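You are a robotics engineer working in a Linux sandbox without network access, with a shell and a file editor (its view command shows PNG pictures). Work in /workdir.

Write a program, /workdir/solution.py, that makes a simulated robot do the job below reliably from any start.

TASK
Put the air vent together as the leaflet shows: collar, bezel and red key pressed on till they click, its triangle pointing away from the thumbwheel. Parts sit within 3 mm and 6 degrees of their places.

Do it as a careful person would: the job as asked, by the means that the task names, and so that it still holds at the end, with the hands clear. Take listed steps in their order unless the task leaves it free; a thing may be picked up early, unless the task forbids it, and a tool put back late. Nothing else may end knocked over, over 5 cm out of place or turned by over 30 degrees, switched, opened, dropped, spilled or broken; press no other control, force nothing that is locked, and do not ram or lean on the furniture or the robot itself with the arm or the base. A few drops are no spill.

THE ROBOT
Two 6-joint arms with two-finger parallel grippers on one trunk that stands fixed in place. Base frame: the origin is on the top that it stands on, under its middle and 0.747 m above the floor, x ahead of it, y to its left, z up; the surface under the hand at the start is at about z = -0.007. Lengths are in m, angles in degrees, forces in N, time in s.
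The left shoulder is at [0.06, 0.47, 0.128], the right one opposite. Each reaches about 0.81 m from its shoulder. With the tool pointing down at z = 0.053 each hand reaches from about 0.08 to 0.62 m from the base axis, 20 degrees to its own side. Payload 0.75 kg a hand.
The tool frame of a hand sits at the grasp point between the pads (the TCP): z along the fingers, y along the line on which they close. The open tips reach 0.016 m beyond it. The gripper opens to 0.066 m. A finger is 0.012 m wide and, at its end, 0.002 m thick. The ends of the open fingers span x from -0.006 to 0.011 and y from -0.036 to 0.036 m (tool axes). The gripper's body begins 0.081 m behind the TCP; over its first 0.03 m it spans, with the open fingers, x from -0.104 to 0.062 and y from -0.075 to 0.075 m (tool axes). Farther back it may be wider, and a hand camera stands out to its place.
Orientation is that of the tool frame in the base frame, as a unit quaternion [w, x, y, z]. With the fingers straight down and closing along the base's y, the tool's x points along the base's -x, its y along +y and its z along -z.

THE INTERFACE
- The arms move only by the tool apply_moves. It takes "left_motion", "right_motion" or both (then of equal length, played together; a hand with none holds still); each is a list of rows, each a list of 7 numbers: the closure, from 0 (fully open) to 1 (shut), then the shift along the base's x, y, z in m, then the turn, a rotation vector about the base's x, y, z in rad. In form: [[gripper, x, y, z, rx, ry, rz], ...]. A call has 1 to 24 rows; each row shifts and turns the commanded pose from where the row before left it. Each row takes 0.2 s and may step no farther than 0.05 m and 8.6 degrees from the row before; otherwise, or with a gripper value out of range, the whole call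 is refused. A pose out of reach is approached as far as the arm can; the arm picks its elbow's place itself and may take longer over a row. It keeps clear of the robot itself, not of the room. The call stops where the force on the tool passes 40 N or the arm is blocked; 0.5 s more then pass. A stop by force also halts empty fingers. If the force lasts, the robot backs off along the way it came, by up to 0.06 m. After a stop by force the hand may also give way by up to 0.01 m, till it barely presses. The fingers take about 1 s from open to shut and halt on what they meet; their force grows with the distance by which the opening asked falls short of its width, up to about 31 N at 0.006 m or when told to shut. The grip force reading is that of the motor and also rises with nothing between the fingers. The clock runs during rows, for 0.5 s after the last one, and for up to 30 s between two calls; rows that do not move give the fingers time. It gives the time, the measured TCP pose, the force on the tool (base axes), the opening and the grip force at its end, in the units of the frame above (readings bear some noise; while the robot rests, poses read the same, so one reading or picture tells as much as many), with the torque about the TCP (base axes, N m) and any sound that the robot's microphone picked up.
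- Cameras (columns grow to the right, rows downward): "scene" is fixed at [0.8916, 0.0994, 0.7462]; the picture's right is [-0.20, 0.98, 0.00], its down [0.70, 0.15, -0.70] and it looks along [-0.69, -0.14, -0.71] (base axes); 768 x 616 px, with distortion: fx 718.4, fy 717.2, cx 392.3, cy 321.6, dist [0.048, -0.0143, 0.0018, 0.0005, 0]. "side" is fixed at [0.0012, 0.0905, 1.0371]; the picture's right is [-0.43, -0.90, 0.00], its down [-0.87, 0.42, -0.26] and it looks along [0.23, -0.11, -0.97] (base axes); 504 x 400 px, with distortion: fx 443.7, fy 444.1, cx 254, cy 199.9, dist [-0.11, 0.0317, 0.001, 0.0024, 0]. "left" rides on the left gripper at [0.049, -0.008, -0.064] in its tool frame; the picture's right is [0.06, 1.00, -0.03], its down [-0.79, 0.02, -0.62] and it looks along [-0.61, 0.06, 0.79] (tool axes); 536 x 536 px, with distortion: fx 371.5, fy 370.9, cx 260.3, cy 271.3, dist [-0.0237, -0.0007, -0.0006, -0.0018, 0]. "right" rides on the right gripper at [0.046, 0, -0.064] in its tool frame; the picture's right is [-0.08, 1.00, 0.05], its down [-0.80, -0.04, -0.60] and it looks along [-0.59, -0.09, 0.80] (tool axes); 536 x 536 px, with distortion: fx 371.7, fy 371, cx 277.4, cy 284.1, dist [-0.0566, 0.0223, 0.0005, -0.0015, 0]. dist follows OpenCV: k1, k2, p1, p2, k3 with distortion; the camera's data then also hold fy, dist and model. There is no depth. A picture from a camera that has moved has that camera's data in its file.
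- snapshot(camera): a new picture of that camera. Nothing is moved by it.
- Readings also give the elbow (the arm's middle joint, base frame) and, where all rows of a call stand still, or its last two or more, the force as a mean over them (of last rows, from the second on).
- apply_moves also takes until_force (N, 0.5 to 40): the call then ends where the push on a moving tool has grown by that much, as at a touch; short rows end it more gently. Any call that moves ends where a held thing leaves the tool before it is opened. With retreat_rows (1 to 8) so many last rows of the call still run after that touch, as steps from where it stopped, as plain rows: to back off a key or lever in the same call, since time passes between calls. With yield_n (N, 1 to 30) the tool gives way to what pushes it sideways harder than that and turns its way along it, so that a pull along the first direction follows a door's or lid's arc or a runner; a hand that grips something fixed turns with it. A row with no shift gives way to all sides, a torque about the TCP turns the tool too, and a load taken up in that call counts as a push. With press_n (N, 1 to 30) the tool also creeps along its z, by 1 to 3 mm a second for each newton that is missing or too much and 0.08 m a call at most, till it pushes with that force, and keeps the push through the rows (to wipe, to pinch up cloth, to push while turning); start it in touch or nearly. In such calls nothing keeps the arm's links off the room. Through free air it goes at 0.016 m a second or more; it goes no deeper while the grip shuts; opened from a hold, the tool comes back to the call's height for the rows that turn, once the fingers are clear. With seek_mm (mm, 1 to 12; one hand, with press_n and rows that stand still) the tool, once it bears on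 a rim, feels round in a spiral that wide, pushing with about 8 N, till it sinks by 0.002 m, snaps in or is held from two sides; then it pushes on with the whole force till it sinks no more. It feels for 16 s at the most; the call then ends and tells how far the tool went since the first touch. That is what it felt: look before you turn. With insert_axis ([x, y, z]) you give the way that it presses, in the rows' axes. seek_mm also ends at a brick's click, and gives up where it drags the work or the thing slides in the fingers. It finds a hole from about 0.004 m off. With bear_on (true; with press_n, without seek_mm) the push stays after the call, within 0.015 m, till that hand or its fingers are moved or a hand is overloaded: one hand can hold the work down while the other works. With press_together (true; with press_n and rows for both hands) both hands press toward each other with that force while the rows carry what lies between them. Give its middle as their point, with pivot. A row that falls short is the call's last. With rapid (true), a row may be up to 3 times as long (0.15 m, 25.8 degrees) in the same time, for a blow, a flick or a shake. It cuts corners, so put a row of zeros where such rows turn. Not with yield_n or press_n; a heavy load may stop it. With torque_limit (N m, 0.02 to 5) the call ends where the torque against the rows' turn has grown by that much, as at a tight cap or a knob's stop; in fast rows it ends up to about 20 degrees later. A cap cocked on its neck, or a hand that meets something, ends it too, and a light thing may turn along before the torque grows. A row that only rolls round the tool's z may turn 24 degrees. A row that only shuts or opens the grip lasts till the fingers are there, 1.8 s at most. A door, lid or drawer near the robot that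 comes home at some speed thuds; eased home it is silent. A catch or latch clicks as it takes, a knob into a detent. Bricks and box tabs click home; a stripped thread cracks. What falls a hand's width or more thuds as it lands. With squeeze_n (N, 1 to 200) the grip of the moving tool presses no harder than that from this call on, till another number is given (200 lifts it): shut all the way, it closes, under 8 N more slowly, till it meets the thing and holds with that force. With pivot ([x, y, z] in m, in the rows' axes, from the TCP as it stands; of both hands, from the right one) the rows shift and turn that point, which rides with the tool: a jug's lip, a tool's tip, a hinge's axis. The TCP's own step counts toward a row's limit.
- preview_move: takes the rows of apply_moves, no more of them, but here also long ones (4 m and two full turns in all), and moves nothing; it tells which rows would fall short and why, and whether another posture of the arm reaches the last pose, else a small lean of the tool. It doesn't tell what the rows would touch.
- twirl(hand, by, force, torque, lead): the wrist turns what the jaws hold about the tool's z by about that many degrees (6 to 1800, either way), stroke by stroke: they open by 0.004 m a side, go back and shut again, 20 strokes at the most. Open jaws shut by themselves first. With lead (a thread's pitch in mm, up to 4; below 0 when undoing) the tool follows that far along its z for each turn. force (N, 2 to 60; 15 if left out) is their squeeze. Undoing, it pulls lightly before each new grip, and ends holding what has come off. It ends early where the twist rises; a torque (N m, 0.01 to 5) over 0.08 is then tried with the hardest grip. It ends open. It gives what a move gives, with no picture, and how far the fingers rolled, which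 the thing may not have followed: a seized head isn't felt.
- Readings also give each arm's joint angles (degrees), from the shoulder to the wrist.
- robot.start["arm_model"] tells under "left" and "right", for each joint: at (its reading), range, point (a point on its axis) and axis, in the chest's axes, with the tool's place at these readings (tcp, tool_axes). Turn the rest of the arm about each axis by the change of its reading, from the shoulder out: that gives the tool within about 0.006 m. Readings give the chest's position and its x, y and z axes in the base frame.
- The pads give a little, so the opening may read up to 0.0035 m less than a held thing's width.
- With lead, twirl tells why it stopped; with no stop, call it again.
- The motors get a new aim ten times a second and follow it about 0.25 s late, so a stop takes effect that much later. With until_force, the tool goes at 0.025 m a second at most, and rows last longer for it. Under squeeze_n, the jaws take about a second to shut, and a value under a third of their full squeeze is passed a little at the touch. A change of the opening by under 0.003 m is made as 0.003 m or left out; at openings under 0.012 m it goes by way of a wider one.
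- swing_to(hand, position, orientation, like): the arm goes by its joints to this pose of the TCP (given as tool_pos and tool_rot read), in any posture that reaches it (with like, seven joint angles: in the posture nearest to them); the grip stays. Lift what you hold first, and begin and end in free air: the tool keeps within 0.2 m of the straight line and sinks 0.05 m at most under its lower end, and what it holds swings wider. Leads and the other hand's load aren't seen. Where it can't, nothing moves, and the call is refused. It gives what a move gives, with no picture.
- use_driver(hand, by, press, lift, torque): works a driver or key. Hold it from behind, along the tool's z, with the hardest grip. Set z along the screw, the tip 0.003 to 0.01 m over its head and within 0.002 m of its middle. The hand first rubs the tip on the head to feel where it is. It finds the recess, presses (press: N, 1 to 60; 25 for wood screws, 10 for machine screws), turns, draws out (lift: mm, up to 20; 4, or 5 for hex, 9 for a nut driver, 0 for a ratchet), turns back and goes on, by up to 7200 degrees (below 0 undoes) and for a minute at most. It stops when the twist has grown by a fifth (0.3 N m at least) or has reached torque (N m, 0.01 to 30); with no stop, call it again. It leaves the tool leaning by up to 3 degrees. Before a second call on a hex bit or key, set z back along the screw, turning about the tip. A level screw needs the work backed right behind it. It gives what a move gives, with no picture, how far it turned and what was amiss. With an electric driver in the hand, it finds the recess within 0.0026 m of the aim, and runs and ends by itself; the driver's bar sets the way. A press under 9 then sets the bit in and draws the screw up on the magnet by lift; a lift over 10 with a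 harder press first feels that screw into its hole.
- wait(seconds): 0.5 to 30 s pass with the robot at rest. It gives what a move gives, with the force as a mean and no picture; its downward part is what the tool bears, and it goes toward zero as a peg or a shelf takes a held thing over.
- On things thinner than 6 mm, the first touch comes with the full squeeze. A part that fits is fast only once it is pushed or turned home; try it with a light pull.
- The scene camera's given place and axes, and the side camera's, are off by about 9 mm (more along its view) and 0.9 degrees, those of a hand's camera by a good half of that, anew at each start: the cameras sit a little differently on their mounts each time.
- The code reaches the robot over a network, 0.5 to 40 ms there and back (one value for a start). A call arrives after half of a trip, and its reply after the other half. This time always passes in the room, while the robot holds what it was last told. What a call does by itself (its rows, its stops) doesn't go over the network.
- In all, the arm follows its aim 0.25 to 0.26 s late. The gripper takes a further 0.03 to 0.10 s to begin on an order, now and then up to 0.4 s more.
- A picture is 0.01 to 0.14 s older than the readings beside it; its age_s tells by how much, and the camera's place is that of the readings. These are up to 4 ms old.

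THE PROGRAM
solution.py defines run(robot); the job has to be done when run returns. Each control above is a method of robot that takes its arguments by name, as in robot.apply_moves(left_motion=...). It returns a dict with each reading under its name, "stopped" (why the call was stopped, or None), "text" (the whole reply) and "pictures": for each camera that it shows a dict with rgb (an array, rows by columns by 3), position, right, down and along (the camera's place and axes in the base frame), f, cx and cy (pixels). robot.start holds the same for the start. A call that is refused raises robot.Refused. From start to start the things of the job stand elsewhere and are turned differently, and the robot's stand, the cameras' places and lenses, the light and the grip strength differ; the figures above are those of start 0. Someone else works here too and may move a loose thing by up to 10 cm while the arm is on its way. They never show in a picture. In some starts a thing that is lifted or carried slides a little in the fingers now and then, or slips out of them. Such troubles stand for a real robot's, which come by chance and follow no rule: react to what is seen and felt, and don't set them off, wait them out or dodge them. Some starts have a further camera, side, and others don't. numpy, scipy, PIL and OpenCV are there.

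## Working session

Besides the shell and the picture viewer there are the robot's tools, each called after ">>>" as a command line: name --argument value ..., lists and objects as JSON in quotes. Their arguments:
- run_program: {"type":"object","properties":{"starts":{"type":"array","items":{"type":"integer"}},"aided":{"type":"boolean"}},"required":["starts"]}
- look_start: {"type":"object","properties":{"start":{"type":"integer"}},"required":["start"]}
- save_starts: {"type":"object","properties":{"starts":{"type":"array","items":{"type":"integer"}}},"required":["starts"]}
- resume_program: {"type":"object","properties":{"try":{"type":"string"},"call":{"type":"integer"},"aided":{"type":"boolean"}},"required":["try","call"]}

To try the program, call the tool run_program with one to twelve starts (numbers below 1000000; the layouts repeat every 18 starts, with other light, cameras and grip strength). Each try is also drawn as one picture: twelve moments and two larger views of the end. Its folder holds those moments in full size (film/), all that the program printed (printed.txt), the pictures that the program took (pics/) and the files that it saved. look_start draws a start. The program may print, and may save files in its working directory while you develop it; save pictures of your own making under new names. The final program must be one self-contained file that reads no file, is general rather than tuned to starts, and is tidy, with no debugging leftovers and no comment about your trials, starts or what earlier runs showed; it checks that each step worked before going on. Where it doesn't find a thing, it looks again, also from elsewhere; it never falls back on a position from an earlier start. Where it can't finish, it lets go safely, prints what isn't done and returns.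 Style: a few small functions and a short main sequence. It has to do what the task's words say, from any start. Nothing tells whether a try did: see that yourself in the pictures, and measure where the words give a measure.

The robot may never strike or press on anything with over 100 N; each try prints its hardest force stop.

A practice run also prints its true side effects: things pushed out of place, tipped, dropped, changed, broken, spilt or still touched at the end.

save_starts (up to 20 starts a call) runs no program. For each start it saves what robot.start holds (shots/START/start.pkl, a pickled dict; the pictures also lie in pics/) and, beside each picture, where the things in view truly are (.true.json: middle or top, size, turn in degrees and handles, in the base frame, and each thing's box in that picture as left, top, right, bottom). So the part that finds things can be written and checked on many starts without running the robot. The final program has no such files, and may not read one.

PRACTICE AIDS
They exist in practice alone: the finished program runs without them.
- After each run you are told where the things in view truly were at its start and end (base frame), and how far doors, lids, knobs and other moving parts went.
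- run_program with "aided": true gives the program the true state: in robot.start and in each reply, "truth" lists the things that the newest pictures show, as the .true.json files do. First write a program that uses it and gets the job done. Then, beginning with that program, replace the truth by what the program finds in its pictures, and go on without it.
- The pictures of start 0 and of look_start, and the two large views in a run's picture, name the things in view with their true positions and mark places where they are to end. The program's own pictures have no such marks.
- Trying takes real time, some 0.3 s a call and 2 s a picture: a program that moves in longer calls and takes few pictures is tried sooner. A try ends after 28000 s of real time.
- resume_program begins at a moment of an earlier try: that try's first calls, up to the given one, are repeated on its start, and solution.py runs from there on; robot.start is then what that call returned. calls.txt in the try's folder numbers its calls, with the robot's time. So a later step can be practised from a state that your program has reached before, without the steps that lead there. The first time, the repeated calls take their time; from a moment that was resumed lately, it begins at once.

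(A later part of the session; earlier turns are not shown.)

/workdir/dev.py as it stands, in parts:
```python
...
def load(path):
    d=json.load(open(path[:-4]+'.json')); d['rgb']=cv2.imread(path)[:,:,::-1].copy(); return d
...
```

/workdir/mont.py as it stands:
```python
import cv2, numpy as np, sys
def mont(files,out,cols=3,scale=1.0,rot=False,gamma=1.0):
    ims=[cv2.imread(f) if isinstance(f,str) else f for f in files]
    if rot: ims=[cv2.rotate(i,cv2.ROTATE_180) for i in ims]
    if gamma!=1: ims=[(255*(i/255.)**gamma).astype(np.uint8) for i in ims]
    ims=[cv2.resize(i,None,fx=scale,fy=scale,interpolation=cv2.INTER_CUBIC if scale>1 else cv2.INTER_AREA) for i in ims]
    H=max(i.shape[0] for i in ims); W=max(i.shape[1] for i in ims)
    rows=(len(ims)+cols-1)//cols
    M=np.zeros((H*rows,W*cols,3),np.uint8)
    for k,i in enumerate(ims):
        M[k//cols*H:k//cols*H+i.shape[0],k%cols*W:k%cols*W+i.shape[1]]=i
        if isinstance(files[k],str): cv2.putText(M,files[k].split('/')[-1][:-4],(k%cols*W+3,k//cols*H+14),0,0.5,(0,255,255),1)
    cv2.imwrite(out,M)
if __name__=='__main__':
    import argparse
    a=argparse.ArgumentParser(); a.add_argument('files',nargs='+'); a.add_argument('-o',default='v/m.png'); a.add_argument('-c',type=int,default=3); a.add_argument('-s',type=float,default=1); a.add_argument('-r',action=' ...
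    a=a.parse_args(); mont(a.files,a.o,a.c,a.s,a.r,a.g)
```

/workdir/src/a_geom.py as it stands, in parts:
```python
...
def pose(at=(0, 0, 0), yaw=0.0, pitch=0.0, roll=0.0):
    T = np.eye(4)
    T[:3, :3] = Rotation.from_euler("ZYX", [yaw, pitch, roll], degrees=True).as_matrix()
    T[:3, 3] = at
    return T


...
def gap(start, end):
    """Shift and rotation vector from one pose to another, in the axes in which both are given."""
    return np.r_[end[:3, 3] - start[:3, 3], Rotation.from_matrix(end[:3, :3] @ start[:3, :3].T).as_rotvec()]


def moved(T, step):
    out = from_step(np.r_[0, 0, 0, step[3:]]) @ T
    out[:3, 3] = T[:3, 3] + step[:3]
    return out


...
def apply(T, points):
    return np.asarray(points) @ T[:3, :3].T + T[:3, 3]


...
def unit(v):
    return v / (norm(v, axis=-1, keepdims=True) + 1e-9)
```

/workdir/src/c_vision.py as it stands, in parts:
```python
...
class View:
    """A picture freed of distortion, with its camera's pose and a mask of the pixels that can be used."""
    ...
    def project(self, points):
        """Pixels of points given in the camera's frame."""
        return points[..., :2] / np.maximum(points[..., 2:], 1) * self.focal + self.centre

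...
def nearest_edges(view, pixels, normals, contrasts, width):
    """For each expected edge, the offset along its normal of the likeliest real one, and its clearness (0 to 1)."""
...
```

>>> run_program --starts '[6]'

```text
start 6: the program ran to its end; ended at 294 s after 297 calls; force stops 0; side effects: none; picture: runs/006_start6/film.png
truly, at the start (base frame, m): short vane middle [0.315, 0.244, 0.011], turned 178.0 degrees; short vane middle [0.313, 0.212, 0.011], turned 178.0 degrees; short vane middle [0.312, 0.181, 0.011], turned 178.0 degrees; short vane middle [0.311, 0.149, 0.011], turned 178.0 degrees; short vane middle [0.31, 0.117, 0.011], turned 178.0 degrees; long slat middle [0.278, -0.373, 0.011], turned -95.0 degrees; tabbed slat middle [0.189, -0.365, 0.014], turned 85.0 degrees; long slat middle [0.248, -0.37, 0.011], turned 85.0 degrees; long slat middle [0.219, -0.368, 0.011], turned -95.0 degrees; thumbwheel middle [0.444, -0.048, 0.007], turned -70.0 degrees; vent collar middle [0.456, 0.175, 0.008], turned -78.0 degrees; vent bezel middle [0.404, -0.296, 0.0], turned -106.0 degrees; hazard key middle [0.082, 0.121, -0.003], turned -32.0 degrees; vent housing middle [0.3, -0.069, 0.016], turned -92.0 degrees; vane stand middle [0.312, 0.181, 0.004], turned -2.0 degrees; wheel stand middle [0.419, -0.11, 0.004], turned -104.0 degrees
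truly, at the end (base frame, m): short vane middle [0.315, 0.244, 0.011], turned 178.0 degrees; short vane middle [0.313, 0.212, 0.011], turned 178.0 degrees; short vane middle [0.312, 0.181, 0.011], turned 178.0 degrees; short vane middle [0.311, 0.149, 0.011], turned 178.0 degrees; short vane middle [0.31, 0.117, 0.011], turned 178.0 degrees; long slat middle [0.278, -0.373, 0.011], turned -95.0 degrees; tabbed slat middle [0.189, -0.365, 0.014], turned 85.0 degrees; long slat middle [0.248, -0.37, 0.011], turned 85.0 degrees; long slat middle [0.219, -0.368, 0.011], turned -95.0 degrees; thumbwheel middle [0.444, -0.048, 0.007], turned -70.0 degrees; vent collar middle [0.456, 0.175, 0.008], turned -78.0 degrees; vent bezel middle [0.404, -0.296, 0.0], turned -106.0 degrees; hazard key middle [0.082, 0.121, -0.003], turned -32.0 degrees; vent housing middle [0.3, -0.069, 0.016], turned -92.0 degrees; slat stand middle [0.234, -0.369, 0.004], turned -95.0 degrees; wheel stand middle [0.419, -0.11, 0.004], turned -104.0 degrees
t [ 0.3044 -0.0418  0.0834] err [-1.1 -4.4 -1.4] [-0.05  1.48 -0.72] [-6.7, -12.5, -1.6] 0.0659 None
GO right [ 0.3014 -0.043   0.0835] err [-0.7 -1.4 -1.5] [-0.23  1.65 -0.05] [1.7, 3.1, 2.9] 0.0659 None
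GO right [ 0.2952 -0.0529  0.0841] err [  0.5  -0.8 -11. ] [-1.55  1.75 -0.24] [8.7, 13.9, -0.3] 0.0659 None
GO right [ 0.3048 -0.0529  0.0888] err [-0.1 -3.2 -5.9] [-0.79  1.51 -0.05] [-4.6, -7.9, -3.6] 0.0659 None
GO right [ 0.3096 -0.0566  0.0922] err [ -1.4  -0.1 -12. ] [-1.38  2.05 -0.18] [8.7, 14.9, -0.3] 0.0659 None
GO right [ 0.2914 -0.0373  0.0819] err [-1.9 -0.9 -1.3] [-0.53  1.76  0.15] [-1.0, -0.6, 2.0] 0.0659 None
GO right [ 0.2977 -0.049   0.0903] err [  1.1   0.1 -10.1] [-0.79  1.54  0.38] [8.0, 13.8, -3.3] 0.0659 None
GO right [ 0.2954 -0.0489  0.0874] err [-2.2 -2.6 -6.8] [-0.86  1.22 -0.09] [-3.1, -5.9, -4.0] 0.0659 None
GO right [ 0.2911 -0.0417  0.0965] err [ 1.6 -2.3  0.2] [-0.13  0.95  0.18] [-7.4, -13.0, -1.1] 0.0659 None
GO right [ 0.2932 -0.0509  0.0965] err [-0.7  2.8 -2.9] [-0.18  1.34  0.22] [3.9, 8.2, 1.8] 0.0659 None
GO right [ 0.3057 -0.0467  0.0891] err [ -1.2  -1.3 -11.4] [-1.58  1.96 -0.  ] [7.7, 15.5, -1.2] 0.0659 None
GO right [ 0.2996 -0.0533  0.0945] err [ -0.1   0.6 -11.2] [-1.16  1.7   0.09] [5.8, 10.9, -3.9] 0.0659 None
GO right [ 0.3065 -0.0423  0.0868] err [-0.6 -3.7 -0.5] [-0.15  1.62 -0.13] [-6.8, -13.5, -1.6] 0.0659 None
GO right [ 0.25 -0.35  0.2 ] err [ 3.1 -0.1  3.3] [0.57 0.   0.34] [7.3, 5.0, 1.4] 0.0659 None
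GO left [ 0.3 -0.2  0.2] err [-19.8 175.4  -3.1] [ 0.34  0.11 -0.23] [-3.8, 9.6, -2.4] 0.0655 None
time_s: 294.4
left_tool_pos: [0.2802, -0.0246, 0.1969]
left_tool_rot: [-0.001, 0.002, 1.0, 0.003]
left_force: [-3.8, 9.6, -2.4]
left_wrist_torque: [-0.28, -0.01, -0.09]
left_gripper_width: 0.0655
left_grip_force: 0.0
left_joint angles: [66.0, 50.5, 0.0, 15.1, 0.0, 114.7, 65.8]
left_elbow: [0.1691, 0.224, 0.273]
left hand out of reach, approached as far as the arm can: row 14 (row 14: the arm is stretched; short by 0.03 m and 0.0 degrees)
right_tool_pos: [0.2523, -0.3506, 0.203]
right_tool_rot: [-0.001, -0.003, 1.0, 0.005]
right_force: [6.7, 4.9, 2.1]
right_wrist_torque: [0.21, -0.27, 0.03]
right_gripper_width: 0.0659
right_grip_force: 0.1
right_joint angles: [31.3, -25.1, 0.0, 119.3, 0.6, 85.6, 30.9]
right_elbow: [-0.0029, -0.508, 0.4249]
left joints allow a turn about the tool's z of: [240.0, -110.0]
chest position: [0.0, -0.0002, 0.1281]
chest axes: [[1.0, 0.0, 0.0], [0.0, 1.0, 0.0], [0.0, 0.0, 1.0]]
```

```bash
cd /workdir; cp -r runs/006_start6 data/; P=runs/006_start6/pics; F=($(ls $P/*.png | grep -v /000_)); python3 mont.py ${F[0]} ${F[3]} ${F[5]} ${F[12]} ${F[13]} ${F[15]} -r -s 1.1 -g 0.6
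cat > src/d_kin.py <<'EOF'

# ---------------------------------------------------------------- an arm's joints

class Chain:
    """The six joints of an arm (rad), after the robot's own arm model."""

    def __init__(self, start, side):
        model = start["arm_model"][side]
        self.used = [i for i, axis in enumerate(model["axis"]) if any(axis)]
        chest = pose(1000 * np.array(start["chest position"]))
        self.axes = unit(np.array(model["axis"])[self.used])
        self.points = apply(chest, 1000 * np.array(model["point"])[self.used])
        self.rest, self.ranges = (np.radians(model[key])[self.used] for key in ("at", "range"))
        self.tool = chest @ pose(1000 * np.array(model["tcp"]))
        self.tool[:3, :3] = Rotation.from_matrix(np.transpose(model["tool_axes"])).as_matrix()

    def forward(self, joints):
        """The tool's pose, how it moves with each joint, and where the joints are."""
        T, points, axes = np.eye(4), [], []
        turns = Rotation.from_rotvec(self.axes * (joints - self.rest)[:, None]).as_matrix()
        for point, axis, turn in zip(self.points, self.axes, turns):
            points.append(apply(T, point))
            axes.append(T[:3, :3] @ axis)
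            T[:3, 3] += T[:3, :3] @ (point - turn @ point)
            T[:3, :3] = T[:3, :3] @ turn
        T, points, axes = T @ self.tool, np.array(points), np.array(axes)
        return T, np.c_[np.cross(axes, T[:3, 3] - points), axes].T, points

    def inverse(self, target, joints):
        """The joints near the given ones that put the tool at the target, or None."""
        for _ in range(25):
            T, J, _ = self.forward(joints)
            miss = gap(T, target) * LEVER
            if norm(miss) < 0.01:
                return joints
            J = J * LEVER[:, None]
            step = np.linalg.solve(J.T @ J + np.eye(6) * norm(miss), J.T @ miss)
            joints = joints + step / max(1, np.abs(step).max() / 0.6)
        return None

LEVER = np.array([1, 1, 1, 150, 150, 150])
EOF
cat > an1.py <<'EOF'
from dev import *
am,D=pickle.load(open('data/006_start6/moves.pkl','rb'))
C={h:Chain({'arm_model':am,'chest position':[0,0,0.128]},h) for h in am}
def rd(o,h):
    T=pose(1000*np.array(o[h+'_tool_pos'])); q=o[h+'_tool_rot']; T[:3,:3]=Rotation.from_quat([*q[1:],q[0]]).as_matrix(); return T
R=[]
for h,(p,Rm),o in D:
    c=C[h]; q0=np.radians(o[h+'_joint angles'])[c.used]; Tc=pose(p*1000); Tc[:3,:3]=Rm
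    qc=c.inverse(Tc,q0); q=c.inverse(rd(o,h),q0); T,J,_=c.forward(q0); J=J.copy(); J[:3]/=1000
    tau=J.T@np.r_[o[h+'_force'],o[h+'_wrist_torque']]
    R.append((np.degrees(qc),np.degrees(q),np.degrees(q0),tau,gap(T,rd(o,h))[:3]))
R=[np.array(x) for x in zip(*R)]
print('fk err',R[4].std(0),R[4].mean(0))
im=np.full((6*200,1700,3),255,np.uint8)
for j in range(6):
    for k in range(3):
        sl=slice(k*83,k*83+83); m=R[0][sl,j].mean()
        for a,col,sc,mm in((R[0],(255,0,0),25,m),(R[1],(0,0,255),25,m),(-R[3],(0,160,0),[5,5,10,50,50,100][j],0)):
            cv2.polylines(im,[np.int32(np.c_[(np.arange(83)+k*85)*6.6,j*200+100-(a[sl,j]-mm)*sc])],False,col,1,cv2.LINE_AA)
        e=R[0][sl,j]-R[1][sl,j]; A=np.polyfit(e,R[3][sl,j],1)
        print(j,k,'cmd-q range',np.percentile(e,[2,98]),'tau fit',A,'res',np.std(R[3][sl,j]-np.polyval(A,e)).round(2),'tau rng',np.percentile(R[3][sl,j],[2,98]))
cv2.imwrite('v/a.png',im)
EOF
python3 an1.py
```

```text
fk err [0.25 0.23 0.28] [-0.03 -0.06 -0.03]
0 0 cmd-q range [-0.51 -0.01] tau fit [-0.81 -0.18] res 0.24 tau rng [-0.51  0.51]
0 1 cmd-q range [0.92 1.95] tau fit [-0.41  0.58] res 0.13 tau rng [-0.26  0.35]
0 2 cmd-q range [0.17 0.85] tau fit [-0.48  0.2 ] res 0.25 tau rng [-0.52  0.47]
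1 0 cmd-q range [-1.23  1.37] tau fit [1.01 0.64] res 1.42 tau rng [-2.14  3.1 ]
1 1 cmd-q range [-0.53  0.77] tau fit [0.13 0.12] res 0.59 tau rng [-0.87  1.13]
1 2 cmd-q range [-1.99  0.27] tau fit [0.17 0.47] res 1.14 tau rng [-1.82  2.28]
2 0 cmd-q range [-2.75 -0.1 ] tau fit [-4.91 -6.46] res 3.0 tau rng [-5.46  5.25]
2 1 cmd-q range [-0.21  1.23] tau fit [-4.91  2.81] res 1.14 tau rng [-3.13  3.1 ]
2 2 cmd-q range [-0.87  1.11] tau fit [-4.9   1.13] res 2.18 tau rng [-4.71  4.3 ]
3 0 cmd-q range [-0.08  0.71] tau fit [-0.44  0.1 ] res 0.12 tau rng [-0.3   0.23]
3 1 cmd-q range [-1.63 -0.75] tau fit [-0.01 -0.09] res 0.14 tau rng [-0.32  0.18]
3 2 cmd-q range [-1.34 -0.69] tau fit [-0.36 -0.36] res 0.14 tau rng [-0.28  0.31]
4 0 cmd-q range [0.11 1.61] tau fit [ 4.58 -3.91] res 2.77 tau rng [-4.36  3.69]
4 1 cmd-q range [-1.93 -0.79] tau fit [-0.74 -1.13] res 1.27 tau rng [-2.1   1.86]
4 2 cmd-q range [-1.38  0.01] tau fit [4.   2.64] res 1.74 tau rng [-3.4   2.68]
5 0 cmd-q range [-0.84  0.1 ] tau fit [-0.05 -0.03] res 0.03 tau rng [-0.07  0.04]
5 1 cmd-q range [1.29 2.74] tau fit [-0.01 -0.01] res 0.04 tau rng [-0.09  0.06]
5 2 cmd-q range [0.28 1.08] tau fit [-0.06  0.05] res 0.03 tau rng [-0.05  0.07]
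```

View /workdir/v/m.png

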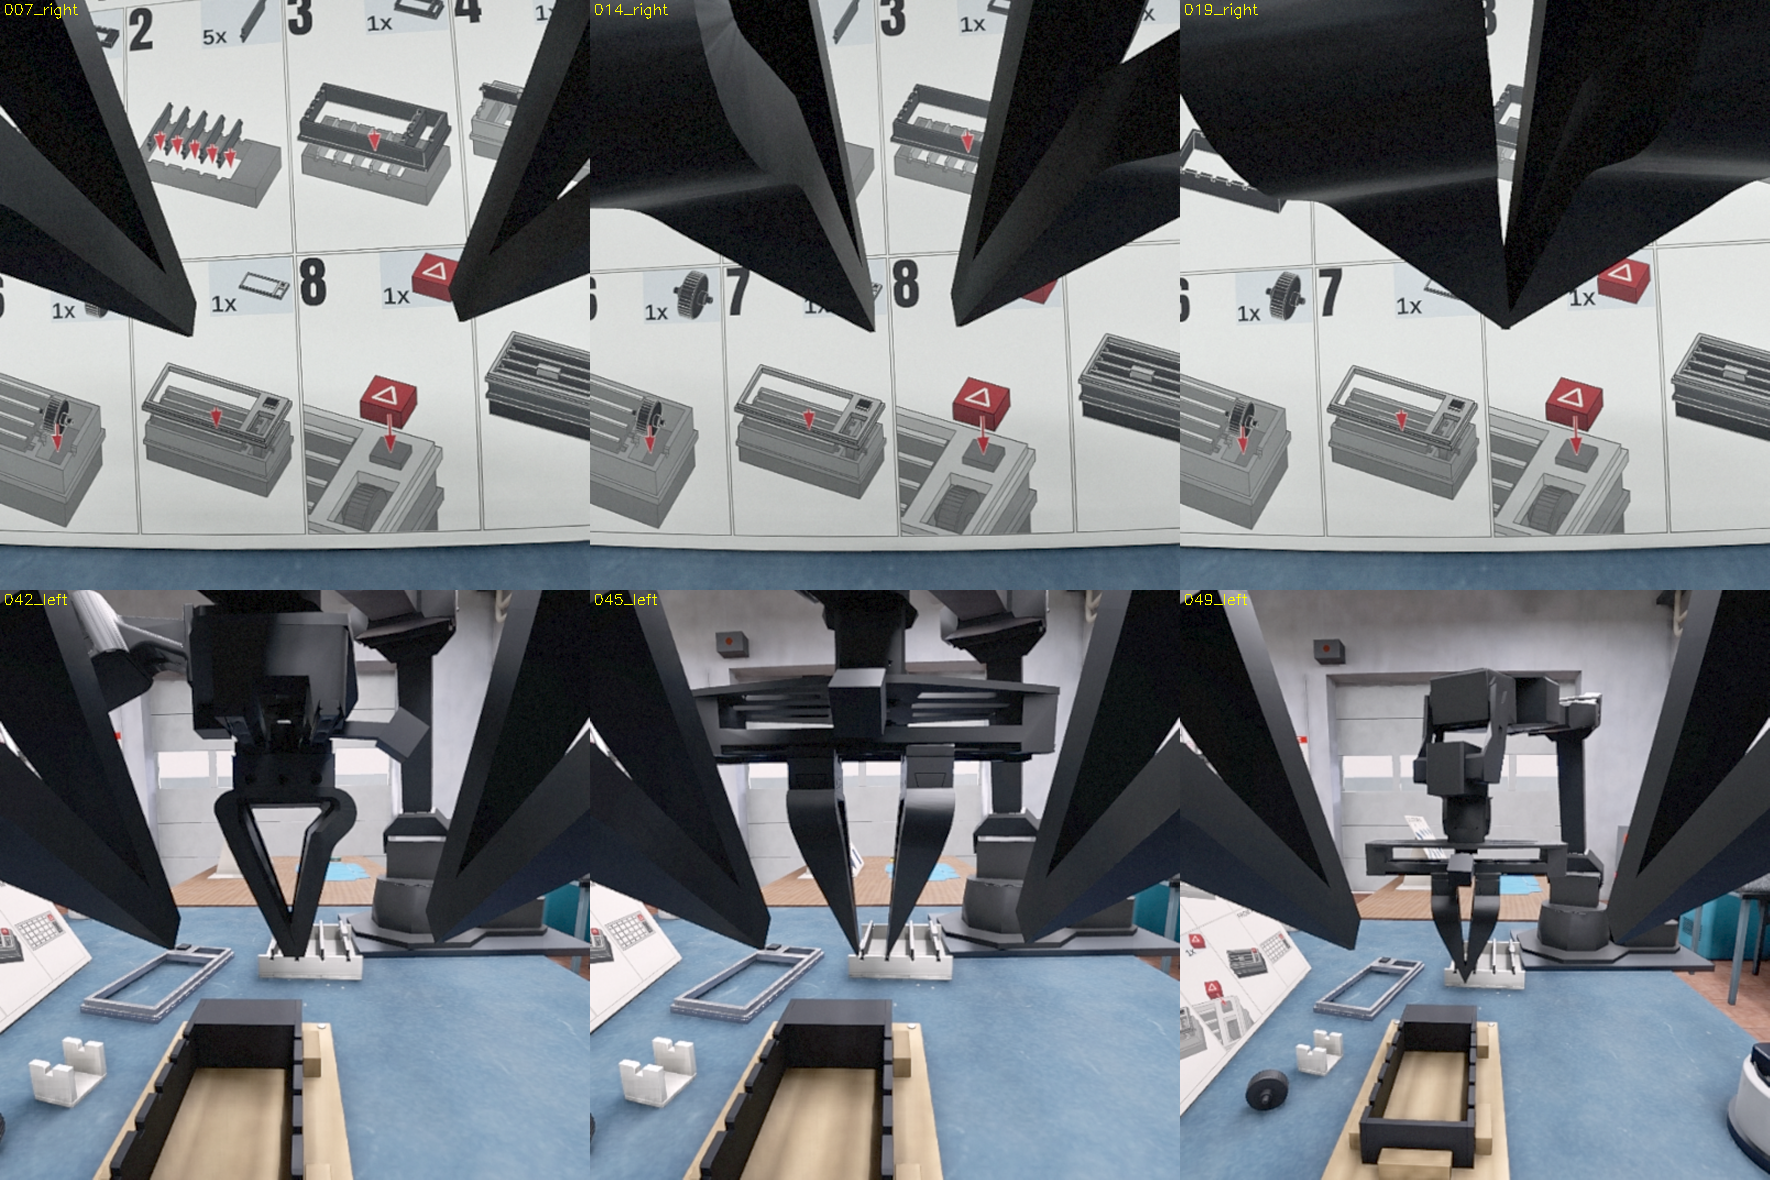

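View /workdir/v/a.png

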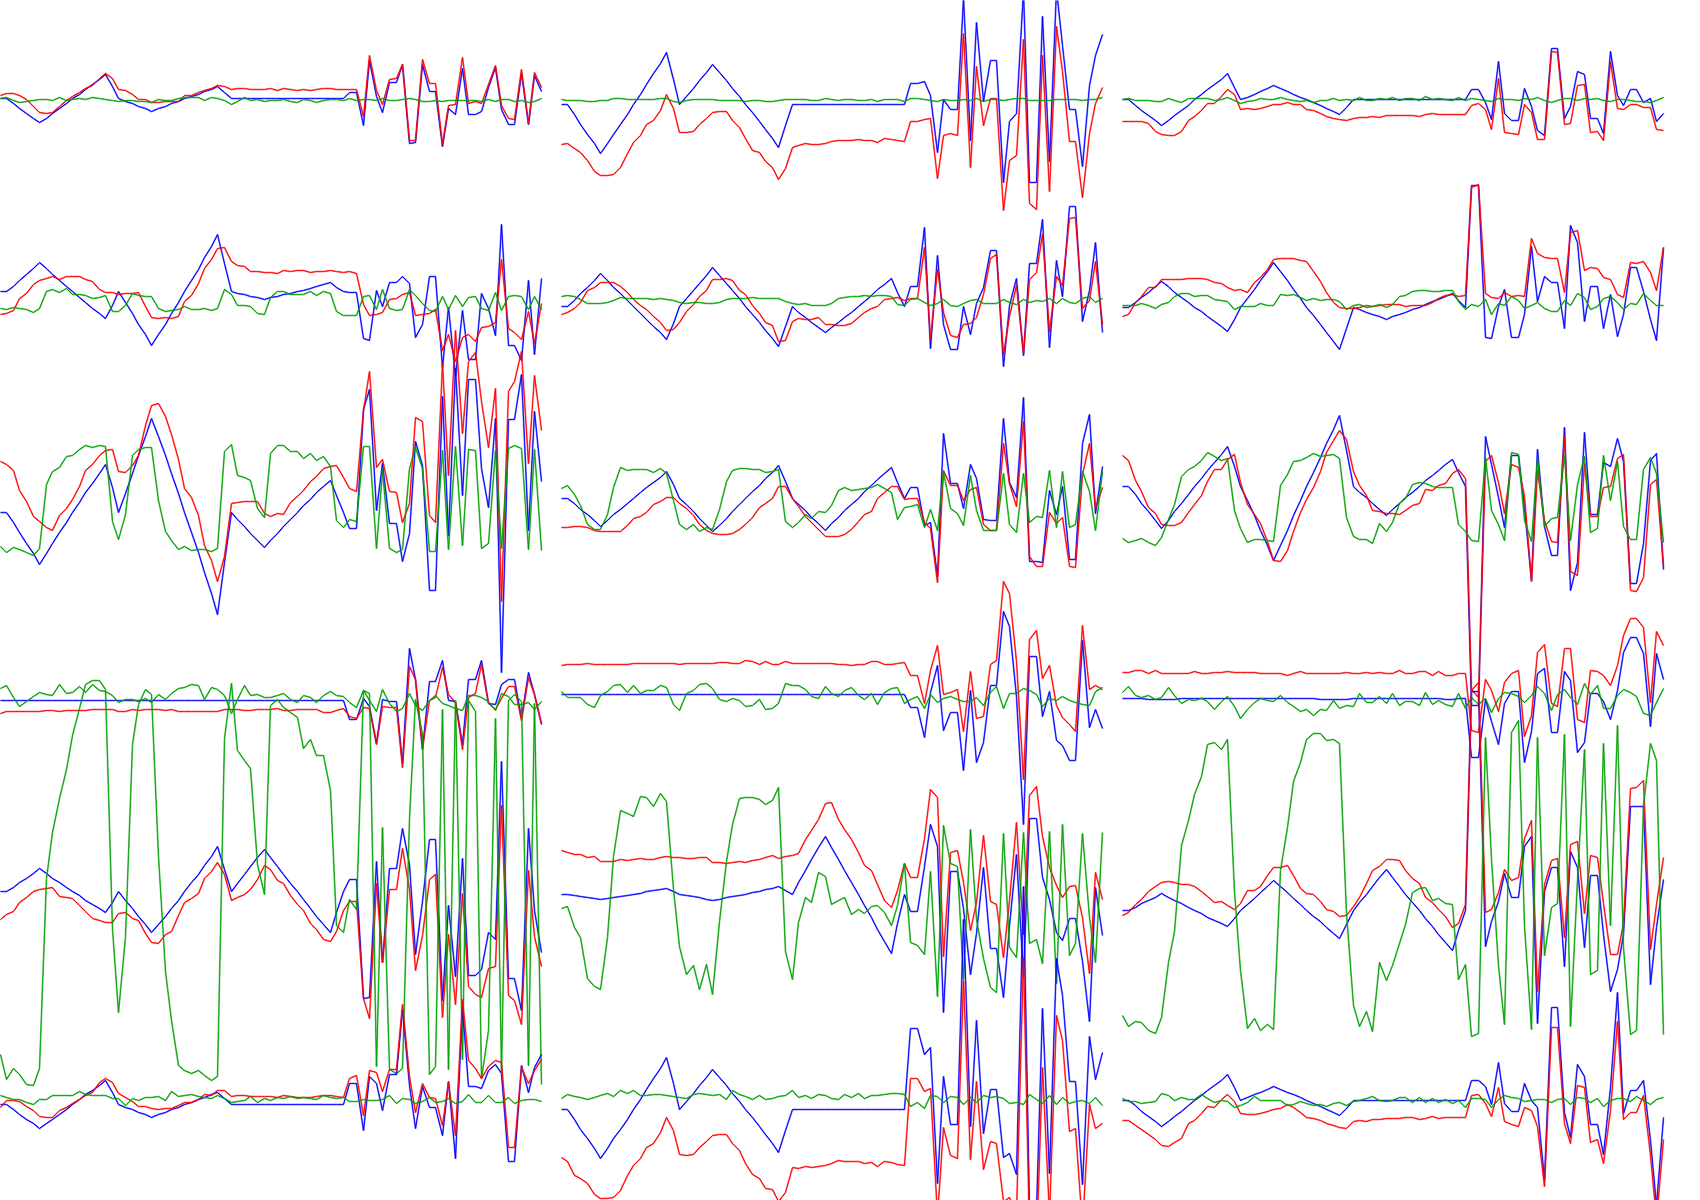

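```bash
cd /workdir; cat >> an1.py <<'EOF'
np.set_printoptions(precision=2,suppress=True,linewidth=200,floatmode='fixed')
for i in list(range(0,53))+list(range(53,56)):
    h,(p,Rm),o=D[i]
    print(i,np.round((p-D[0][1][0])*1000).astype(int),np.round(1000*(np.array(o[h+'_tool_pos'])-D[0][1][0]),1),'qc',(R[0][i]-R[0][0])[[0,1,2,4]],'q',(R[1][i]-R[0][0])[[0,1,2,4]],o[h+'_force'],R[3][i][1:3])
EOF
python3 an1.py | tail -56
```

```text
0 [0 0 0] [-1.50  3.80 -2.10] qc [0.00 0.00 0.00 0.00] q [ 0.15 -0.92  2.04 -1.12] [-7.1, 15.1, -2.6] [1.79 4.62]
1 [0 0 0] [-2.30  3.70 -2.20] qc [-0.00  0.00 -0.00  0.00] q [ 0.22 -0.85  1.94 -0.93] [-7.9, 17.7, -2.6] [1.86 5.23]
2 [2 0 0] [-2.10  3.30 -1.80] qc [-0.19  0.23 -0.40  0.18] q [ 0.22 -0.76  1.69 -0.78] [-8.4, 16.0, -2.1] [1.58 4.79]
3 [4 0 0] [-0.70  1.80 -2.00] qc [-0.39  0.46 -0.81  0.35] q [ 0.15 -0.28  0.88 -0.45] [-9.6, 16.6, -2.3] [1.65 5.00]
4 [6 0 0] [ 1.10  1.70 -1.80] qc [-0.58  0.69 -1.22  0.54] q [-0.02 -0.06  0.46 -0.25] [-9.6, 17.4, -2.6] [1.89 5.29]
5 [8 0 0] [ 4.00  1.60 -1.80] qc [-0.77  0.92 -1.65  0.72] q [-0.29  0.29 -0.16  0.02] [-9.4, 17.5, -3.6] [2.42 5.56]
6 [10  0  0] [ 6.40  2.20 -2.10] qc [-0.96  1.16 -2.07  0.91] q [-0.55  0.44 -0.38  0.08] [-8.2, 16.1, -2.4] [1.75 4.81]
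7 [8 0 0] [ 6.80  1.50 -1.80] qc [-0.77  0.92 -1.65  0.72] q [-0.57  0.54 -0.62  0.12] [1.7, -3.2, 3.4] [-1.65 -1.59]
8 [6 0 0] [ 6.80  1.20 -1.80] qc [-0.58  0.69 -1.22  0.54] q [-0.56  0.61 -0.74  0.17] [3.8, -7.3, 4.0] [-2.16 -2.87]
9 [4 0 0] [ 4.30  1.10 -3.90] qc [-0.39  0.46 -0.81  0.35] q [-0.29  0.50 -0.14 -0.21] [6.4, -10.0, 2.4] [-1.44 -3.23]
10 [2 0 0] [ 1.70  1.30 -6.50] qc [-0.19  0.23 -0.40  0.18] q [-0.07  0.61  0.17 -0.22] [6.7, -13.0, 3.6] [-2.25 -4.31]
11 [0 0 0] [-0.20  1.70 -8.10] qc [-0.00  0.00 -0.00  0.00] q [ 0.09  0.59  0.52 -0.29] [8.3, -15.9, 1.2] [-1.17 -4.46]
12 [-2  0  0] [ -2.20   2.10 -10.80] qc [ 0.19 -0.22  0.40 -0.17] q [ 0.27  0.60  1.02 -0.55] [10.1, -18.0, 0.7] [-1.08 -5.01]
13 [-4  0  0] [ -4.30   3.00 -13.00] qc [ 0.39 -0.44  0.79 -0.34] q [ 0.43  0.49  1.66 -0.81] [10.5, -20.4, -0.1] [-0.84 -5.44]
14 [-6  0  0] [ -5.50   2.50 -13.60] qc [ 0.58 -0.66  1.17 -0.51] q [ 0.55  0.40  1.92 -1.09] [11.3, -20.5, -1.3] [-0.25 -5.22]
15 [-8  0  0] [ -8.30   2.40 -12.60] qc [ 0.78 -0.88  1.55 -0.68] q [ 0.83  0.09  2.29 -1.15] [10.9, -20.9, -0.7] [-0.52 -5.41]
16 [-10   0   0] [-10.00   2.10 -12.50] qc [ 0.98 -1.09  1.93 -0.84] q [ 1.01 -0.03  2.48 -1.22] [10.2, -20.0, 0.0] [-0.86 -5.38]
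17 [-5  0  0] [ -8.50   2.90 -12.50] qc [ 0.49 -0.55  0.98 -0.43] q [ 0.82 -0.04  2.50 -1.23] [-2.1, 4.0, -4.6] [2.35 2.20]
18 [0 0 0] [-3.40  2.60 -7.60] qc [ 0.00 -0.00  0.00 -0.00] q [ 0.38 -0.10  1.66 -0.89] [-6.2, 11.0, -3.9] [2.35 4.00]
19 [0 2 0] [-3.00  2.70 -7.50] qc [-0.10 -0.44  0.78 -0.34] q [ 0.33 -0.09  1.61 -0.85] [-2.1, 3.4, -1.9] [1.12 1.48]
20 [0 4 0] [-2.10  3.60 -8.80] qc [-0.20 -0.87  1.54 -0.67] q [ 0.16 -0.09  1.86 -1.06] [7.5, -15.4, 1.7] [-1.38 -4.44]
21 [0 6 0] [ -1.10   5.80 -11.40] qc [-0.30 -1.30  2.29 -1.00] q [-0.02 -0.04  2.29 -1.17] [9.1, -18.9, 0.3] [-0.93 -5.09]
22 [0 8 0] [ -2.50   8.50 -12.60] qc [-0.40 -1.72  3.03 -1.31] q [-0.04 -0.58  3.48 -1.67] [9.8, -20.2, -0.4] [-0.64 -5.30]
23 [ 0 10  0] [ -2.70  10.60 -12.60] qc [-0.50 -2.13  3.76 -1.63] q [-0.12 -1.04  4.29 -2.02] [9.2, -19.8, -0.2] [-0.75 -5.28]
24 [0 8 0] [ -2.60  10.80 -12.80] qc [-0.40 -1.72  3.03 -1.31] q [-0.14 -1.06  4.36 -2.08] [1.8, -3.3, -3.7] [1.63 0.02]
25 [0 6 0] [ -2.20   9.70 -10.40] qc [-0.30 -1.30  2.29 -1.00] q [-0.11 -1.02  3.83 -1.73] [-4.3, 7.6, -4.1] [2.24 3.10]
26 [0 4 0] [-1.20  7.30 -6.20] qc [-0.20 -0.87  1.54 -0.67] q [-0.11 -1.09  3.13 -1.58] [-6.2, 12.0, -3.3] [2.03 4.06]
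27 [0 2 0] [ 0.00  5.50 -1.80] qc [-0.10 -0.44  0.78 -0.34] q [-0.10 -1.00  2.12 -0.97] [-7.7, 16.4, -2.9] [1.93 4.99]
28 [0 0 0] [-0.60  2.30 -1.40] qc [-0.00  0.00 -0.00  0.00] q [ 0.12 -0.39  0.97 -0.43] [-7.6, 16.8, -1.7] [1.35 4.70]
29 [ 0 -2  0] [-0.30  1.40 -1.50] qc [ 0.10  0.44 -0.79  0.34] q [ 0.14 -0.16  0.58 -0.26] [-7.7, 17.2, -2.6] [1.82 5.03]
30 [ 0 -4  0] [-0.40 -0.70 -2.40] qc [ 0.20  0.89 -1.59  0.70] q [ 0.25  0.32 -0.10 -0.06] [-7.4, 17.0, -2.7] [1.88 4.96]
31 [ 0 -6  0] [ 0.00 -3.30 -1.70] qc [ 0.29  1.35 -2.41  1.06] q [ 0.34  0.92 -1.31  0.54] [-8.7, 16.9, -2.4] [1.75 4.95]
32 [ 0 -8  0] [-0.10 -5.00 -2.00] qc [ 0.39  1.81 -3.24  1.42] q [ 0.43  1.31 -1.94  0.79] [-7.9, 17.7, -2.9] [2.05 5.16]
33 [  0 -10   0] [-0.20 -6.90 -1.70] qc [ 0.49  2.28 -4.08  1.80] q [ 0.53  1.72 -2.75  1.18] [-8.0, 17.0, -2.4] [1.79 4.88]
34 [ 0 -5  0] [-1.50 -4.80 -7.30] qc [ 0.24  1.12 -2.00  0.88] q [ 0.51  1.77 -1.76  0.70] [7.7, -15.7, 3.0] [-2.13 -4.81]
35 [0 0 0] [ -2.60   0.10 -13.10] qc [-0.00 -0.00  0.00 -0.00] q [ 0.38  1.22  0.37 -0.36] [8.8, -21.5, 0.3] [-1.05 -5.52]
36 [0 0 2] [ -3.00   0.40 -11.80] qc [-0.00 -0.06 -0.27  0.34] q [ 0.41  1.06  0.40 -0.23] [5.7, -12.4, -3.9] [ 1.12 -2.47]
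37 [0 0 4] [ -3.20   0.90 -11.50] qc [-0.00 -0.13 -0.55  0.67] q [ 0.42  1.00  0.45 -0.12] [6.5, -10.7, -3.9] [ 1.15 -2.22]
38 [0 0 6] [-3.10  1.50 -9.80] qc [-0.00 -0.18 -0.83  1.01] q [0.38 0.82 0.45 0.07] [5.1, -10.4, -4.1] [ 1.30 -1.95]
39 [0 0 8] [-3.80  2.80 -9.60] qc [-0.00 -0.24 -1.11  1.35] q [0.37 0.80 0.45 0.49] [1.0, -1.9, -5.7] [2.64 0.88]
40 [ 0  0 10] [-3.90  2.40 -6.70] qc [-0.00 -0.29 -1.40  1.70] q [ 0.40  0.77 -0.06  1.03] [-0.8, 0.8, -6.1] [2.95 1.74]
41 [0 0 8] [-3.50  1.50 -6.10] qc [-0.00 -0.24 -1.11  1.35] q [ 0.40  0.77 -0.18  0.89] [9.1, -18.9, -0.3] [-0.47 -4.70]
42 [0 0 6] [-2.80  0.70 -6.30] qc [-0.00 -0.18 -0.83  1.01] q [ 0.36  0.72 -0.06  0.46] [9.6, -19.1, 1.9] [-1.69 -5.48]
43 [0 0 4] [-2.70  0.20 -7.20] qc [-0.00 -0.13 -0.55  0.67] q [ 0.41  0.83 -0.08  0.33] [9.5, -18.6, 2.2] [-1.79 -5.41]
44 [0 0 2] [-2.80  0.60 -9.60] qc [-0.00 -0.06 -0.27  0.34] q [ 0.40  0.82  0.40 -0.15] [8.5, -18.3, 0.7] [-1.05 -4.88]
45 [0 0 0] [ -2.50   0.50 -11.00] qc [-0.00 -0.00  0.00 -0.00] q [ 0.36  0.84  0.63 -0.50] [8.2, -17.9, 1.0] [-1.19 -4.86]
46 [ 0  0 -2] [ -2.60   0.60 -12.50] qc [-0.00  0.07  0.27 -0.33] q [ 0.36  0.87  0.88 -0.77] [7.6, -14.9, 1.1] [-1.11 -4.17]
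47 [ 0  0 -4] [ -2.40   0.30 -13.40] qc [-0.00  0.14  0.53 -0.67] q [ 0.35  0.77  1.22 -1.27] [7.8, -15.8, 2.0] [-1.65 -4.68]
48 [ 0  0 -6] [ -2.50   0.30 -14.90] qc [-0.00  0.21  0.79 -1.00] q [ 0.36  0.82  1.42 -1.52] [6.4, -14.6, 0.8] [-0.97 -3.94]
49 [ 0  0 -8] [ -2.70   0.40 -16.60] qc [-0.00  0.28  1.04 -1.32] q [ 0.42  0.81  1.77 -1.92] [7.1, -14.2, 2.0] [-1.64 -4.31]
50 [  0   0 -10] [ -2.70   0.40 -17.10] qc [-0.00  0.36  1.29 -1.65] q [ 0.42  0.83  1.83 -2.00] [5.9, -10.9, 1.7] [-1.30 -3.36]
51 [ 0  0 -5] [ -3.20   1.90 -17.00] qc [-0.00  0.17  0.66 -0.83] q [ 0.37  0.79  1.88 -1.60] [-1.7, 3.6, -4.6] [2.35 2.07]
52 [0 0 0] [ -3.70   2.40 -14.20] qc [-0.00 -0.00  0.00 -0.00] q [ 0.36  0.77  1.38 -0.77] [-2.4, 4.4, -6.2] [3.19 2.73]
53 [ 1 -1  4] [ -2.50   2.30 -12.20] qc [ 0.25 -0.04 -0.66  0.50] q [ 0.38  0.80  0.94 -0.41] [-0.3, 1.6, -6.4] [3.14 1.96]
54 [ 1 -1  4] [ -2.10   2.00 -11.20] qc [ 0.25 -0.04 -0.66  0.50] q [ 0.38  0.74  0.85 -0.41] [-1.3, 2.2, -6.2] [3.08 2.14]
55 [ 8  6 -4] [  5.60   5.70 -16.50] qc [-1.06 -1.86  4.13 -4.29] q [-0.71 -0.50  4.09 -4.26] [10.6, -19.5, -0.3] [-0.80 -5.39]
```

```bash
cd /workdir; cat src/a_geom.py src/d_kin.py - > solution.py <<'EOF'
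import pickle
DOWN=pose(pitch=180)
def rd(o,h):
    T=pose(1000*np.array(o[h+'_tool_pos'])); q=o[h+'_tool_rot']; T[:3,:3]=Rotation.from_quat([*q[1:],q[0]]).as_matrix(); return T
def run(robot):
    st=robot.start; D=[]
    cmd={h:rd(st,h) for h in('left','right')}; C={h:Chain(st,h) for h in cmd}
    def go(h,T,snap=False):
        d=gap(cmd[h],T); n=int(max(norm(d[:3])/30,norm(d[3:])/0.13))+1
        o=robot.apply_moves(**{h+'_motion':[[0.6,*(d[:3]/n/1000),*(d[3:]/n)]]*n}); cmd[h]=T
        if snap: robot.snapshot(camera=h); D.append((h,T,o))
        return o
    go('right',pose((250,-350,200))@DOWN)
    for h,T0 in(('left',pose((300,20,70))@DOWN),('right',pose((300,-60,90),90)@DOWN)):
        c=C[h]; go(h,T0,True); q0=c.inverse(T0,c.rest); q=q0.copy()
        for j,stp in enumerate([0.1,0.25,0.2,0.2,0.2,0.25]):
            for s in [1]*7+[-1]*12+[1]*5:
                q[j]+=np.radians(stp*s); go(h,c.forward(q)[0],True)
        go(h,pose((250,350 if h=='left' else -350,200))@DOWN)
    pickle.dump((robot.start['arm_model'],D),open('moves.pkl','wb'))
EOF
```

```text
(no output)
```

>>> run_program --starts '[6]'

```text
start 6: the program ran to its end; ended at 219 s after 583 calls; force stops 0; side effects: none; picture: runs/007_start6/film.png
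truly, at the start (base frame, m): short vane middle [0.315, 0.244, 0.011], turned 178.0 degrees; short vane middle [0.313, 0.212, 0.011], turned 178.0 degrees; short vane middle [0.312, 0.181, 0.011], turned 178.0 degrees; short vane middle [0.311, 0.149, 0.011], turned 178.0 degrees; short vane middle [0.31, 0.117, 0.011], turned 178.0 degrees; long slat middle [0.278, -0.373, 0.011], turned -95.0 degrees; tabbed slat middle [0.189, -0.365, 0.014], turned 85.0 degrees; long slat middle [0.248, -0.37, 0.011], turned 85.0 degrees; long slat middle [0.219, -0.368, 0.011], turned -95.0 degrees; thumbwheel middle [0.444, -0.048, 0.007], turned -70.0 degrees; vent collar middle [0.456, 0.175, 0.008], turned -78.0 degrees; vent bezel middle [0.404, -0.296, 0.0], turned -106.0 degrees; hazard key middle [0.082, 0.121, -0.003], turned -32.0 degrees; vent housing middle [0.3, -0.069, 0.016], turned -92.0 degrees; vane stand middle [0.312, 0.181, 0.004], turned -2.0 degrees; wheel stand middle [0.419, -0.11, 0.004], turned -104.0 degrees
truly, at the end (base frame, m): short vane middle [0.315, 0.244, 0.011], turned 178.0 degrees; short vane middle [0.313, 0.212, 0.011], turned 178.0 degrees; short vane middle [0.312, 0.181, 0.011], turned 178.0 degrees; short vane middle [0.311, 0.149, 0.011], turned 178.0 degrees; short vane middle [0.31, 0.117, 0.011], turned 178.0 degrees; long slat middle [0.278, -0.373, 0.011], turned -95.0 degrees; tabbed slat middle [0.189, -0.365, 0.014], turned 85.0 degrees; long slat middle [0.248, -0.37, 0.011], turned 85.0 degrees; long slat middle [0.219, -0.368, 0.011], turned -95.0 degrees; thumbwheel middle [0.444, -0.048, 0.007], turned -70.0 degrees; vent collar middle [0.456, 0.175, 0.008], turned -78.0 degrees; vent bezel middle [0.404,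 -0.296, 0.0], turned -106.0 degrees; hazard key middle [0.082, 0.121, -0.003], turned -32.0 degrees; slat stand middle [0.234, -0.369, 0.004], turned -95.0 degrees; vane stand middle [0.312, 0.181, 0.004], turned -2.0 degrees; vent housing middle [0.3, -0.069, 0.016], turned -92.0 degrees
```

```bash
cd /workdir; cat > fing.py <<'EOF'
from dev import *
from scipy.optimize import least_squares
def rd(o,h):
    T=pose(1000*np.array(o[h+'_tool_pos'])); q=o[h+'_tool_rot']; T[:3,:3]=Rotation.from_quat([*q[1:],q[0]]).as_matrix(); return T
L=pickle.load(open('data/006_start6/log.pkl','rb')); F=[f for f in sorted(glob.glob('data/006_start6/pics/*.png')) if '/000_' not in f]
obs=[]
for l,f in zip(L,F):
    if l['tag']!='fingers': continue
    h=l['cam']; v=View(load(f)); v.pose=inv(rd(l['read'],h))@v.pose; w=l['read'][h+'_gripper_width']*1000; print(h,w,l['read'][h+'_grip_force'])
    if w>3: obs.append((h,v,w))
names='xf xn t XF XN D T y0'.split()
p=np.array([-3,3,1,-16,16,0,14,0.]+[0]*12)
def verts(p,w,s):
    xf,xn,t,XF,XN,D,T,y0=p[:8]
    return np.array([[x,s*(w/2+y0+y),16] for x in(xf,xn) for y in(0,t)]+[[x,s*(w/2+y0+y),-24] for x in(XF,XN) for y in(D,T)])
def cam(p,h,v): return moved(v.pose,p[8:14] if h=='left' else p[14:20])
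def samples(p,h,v,w):
    out=[]
    for s in(-1,1):
        V=verts(p,w,s); px=v.project(apply(inv(cam(p,h,v)),V)); H=cv2.convexHull(np.float32(px),returnPoints=False)[:,0]
        for a,b in zip(H,np.roll(H,-1)):
            if a>3 and b>3: continue
            d=px[b]-px[a]; n=unit(d)[::-1]*[1,-1]; k=int(norm(d)/5)
            out+=[(s,a,b,(i+.5)/k,*n) for i in range(k)]
    return np.array(out)
def pix(p,h,v,w,S):
    V={s:verts(p,w,s) for s in(-1,1)}; V=np.array([V[-1],V[-1],V[1]]); i=S[:,:3].astype(int)
    return v.project(apply(inv(cam(p,h,v)),V[i[:,0]+1,i[:,1]]*(1-S[:,3:4])+V[i[:,0]+1,i[:,2]]*S[:,3:4]))
for width in(20,15,10,8,5,3,2,1.5,1.5):
    M=[]
    for h,v,w in obs:
        S=samples(p,h,v,w); px=pix(p,h,v,w,S); m,c=nearest_edges(v,px,S[:,4:],np.tile([1.,0],(len(S),1)),width); M.append((S,px+m[:,None]*S[:,4:],c))
    def res(p): return np.concatenate([((pix(p,*o,S)-t)*S[:,4:]).sum(1)*c for o,(S,t,c) in zip(obs,M)]+[p[8:]/np.tile([3,3,3,.002,.002,.002],2),[(p[0]+p[1])*30]])
    r=least_squares(res,p,loss='soft_l1',f_scale=width/3); p=r.x; print(width,np.median(np.abs(r.fun)),p[:8],p[8:11],np.degrees(p[11:14]),p[14:17],np.degrees(p[17:]))
ims=[]
for (h,v,w),(S,t,c) in zip(obs,M):
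    im=cv2.resize(v.rgb[:,:,::-1],None,fx=2,fy=2)
    for q in pix(p,h,v,w,S): cv2.circle(im,tuple(np.int32((q*2+.5)*16)),16,(0,255,0),-1,cv2.LINE_AA,4)
    ims.append(im[400:900])
mont([ims[i] for i in(0,2,4,5,7,9)],'v/m.png',2,0.9,True)
EOF
python3 fing.py
```

```text
right 65.9 0.1
right 50.0 0.1
right 33.0 0.0
right 19.900000000000002 0.1
right 10.1 0.0
right 0.0 25.6
left 65.9 0.1
left 50.0 0.0
left 33.0 0.1
left 19.900000000000002 0.0
left 10.1 0.0
left 0.0 25.6
20 1.0195002065121501 [ -4.67   4.67   0.19 -19.81  13.05   2.52  17.74   0.27] [ 1.23 -0.62 -4.52] [ 0.43  0.69 -0.02] [-3.63  1.14  1.76] [ 0.68 -0.78  0.62]
15 0.36789802562290286 [ -5.09   5.09   1.04 -19.49  12.68   3.64  19.38  -0.  ] [ 2.24 -1.22 -3.97] [ 0.02  0.26 -0.06] [-4.53 -0.43  3.92] [ 0.05 -0.31 -0.04]
10 0.257296907375941 [ -5.1    5.1    1.28 -19.21  12.61   3.86  19.62  -0.04] [ 2.25 -1.43 -3.87] [-0.1   0.29 -0.07] [-4.48 -0.47  4.16] [ 0.05 -0.35 -0.07]
8 0.21877035881176018 [ -5.06   5.06   1.4  -19.33  12.65   3.94  19.61  -0.05] [ 2.25 -1.42 -3.83] [-0.1   0.3  -0.06] [-4.45 -0.5   4.26] [ 0.04 -0.39 -0.09]
5 0.19604015737565295 [ -5.01   5.01   1.5  -19.28  12.78   3.95  19.51  -0.06] [ 2.3  -1.42 -3.77] [-0.1   0.28 -0.05] [-4.29 -0.56  4.36] [ 0.01 -0.51 -0.12]
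3 0.1886064194264011 [ -5.     5.     1.52 -19.16  12.91   3.95  19.45  -0.06] [ 2.44 -1.42 -3.69] [-0.1   0.19 -0.05] [-4.09 -0.56  4.48] [ 0.01 -0.66 -0.11]
2 0.18568670709897375 [ -4.99   4.99   1.53 -19.1   12.98   3.95  19.43  -0.06] [ 2.53 -1.42 -3.63] [-0.1   0.13 -0.05] [-3.98 -0.56  4.56] [ 0.01 -0.75 -0.11]
1.5 0.18214947248607843 [ -4.98   4.98   1.53 -19.07  13.02   3.94  19.41  -0.06] [ 2.58 -1.43 -3.61] [-0.11  0.1  -0.05] [-3.92 -0.56  4.59] [ 0.   -0.79 -0.11]
1.5 0.1828681259367073 [ -4.98   4.98   1.53 -19.07  13.02   3.94  19.4   -0.06] [ 2.58 -1.43 -3.62] [-0.11  0.1  -0.05] [-3.92 -0.57  4.6 ] [ 0.   -0.79 -0.11]
```

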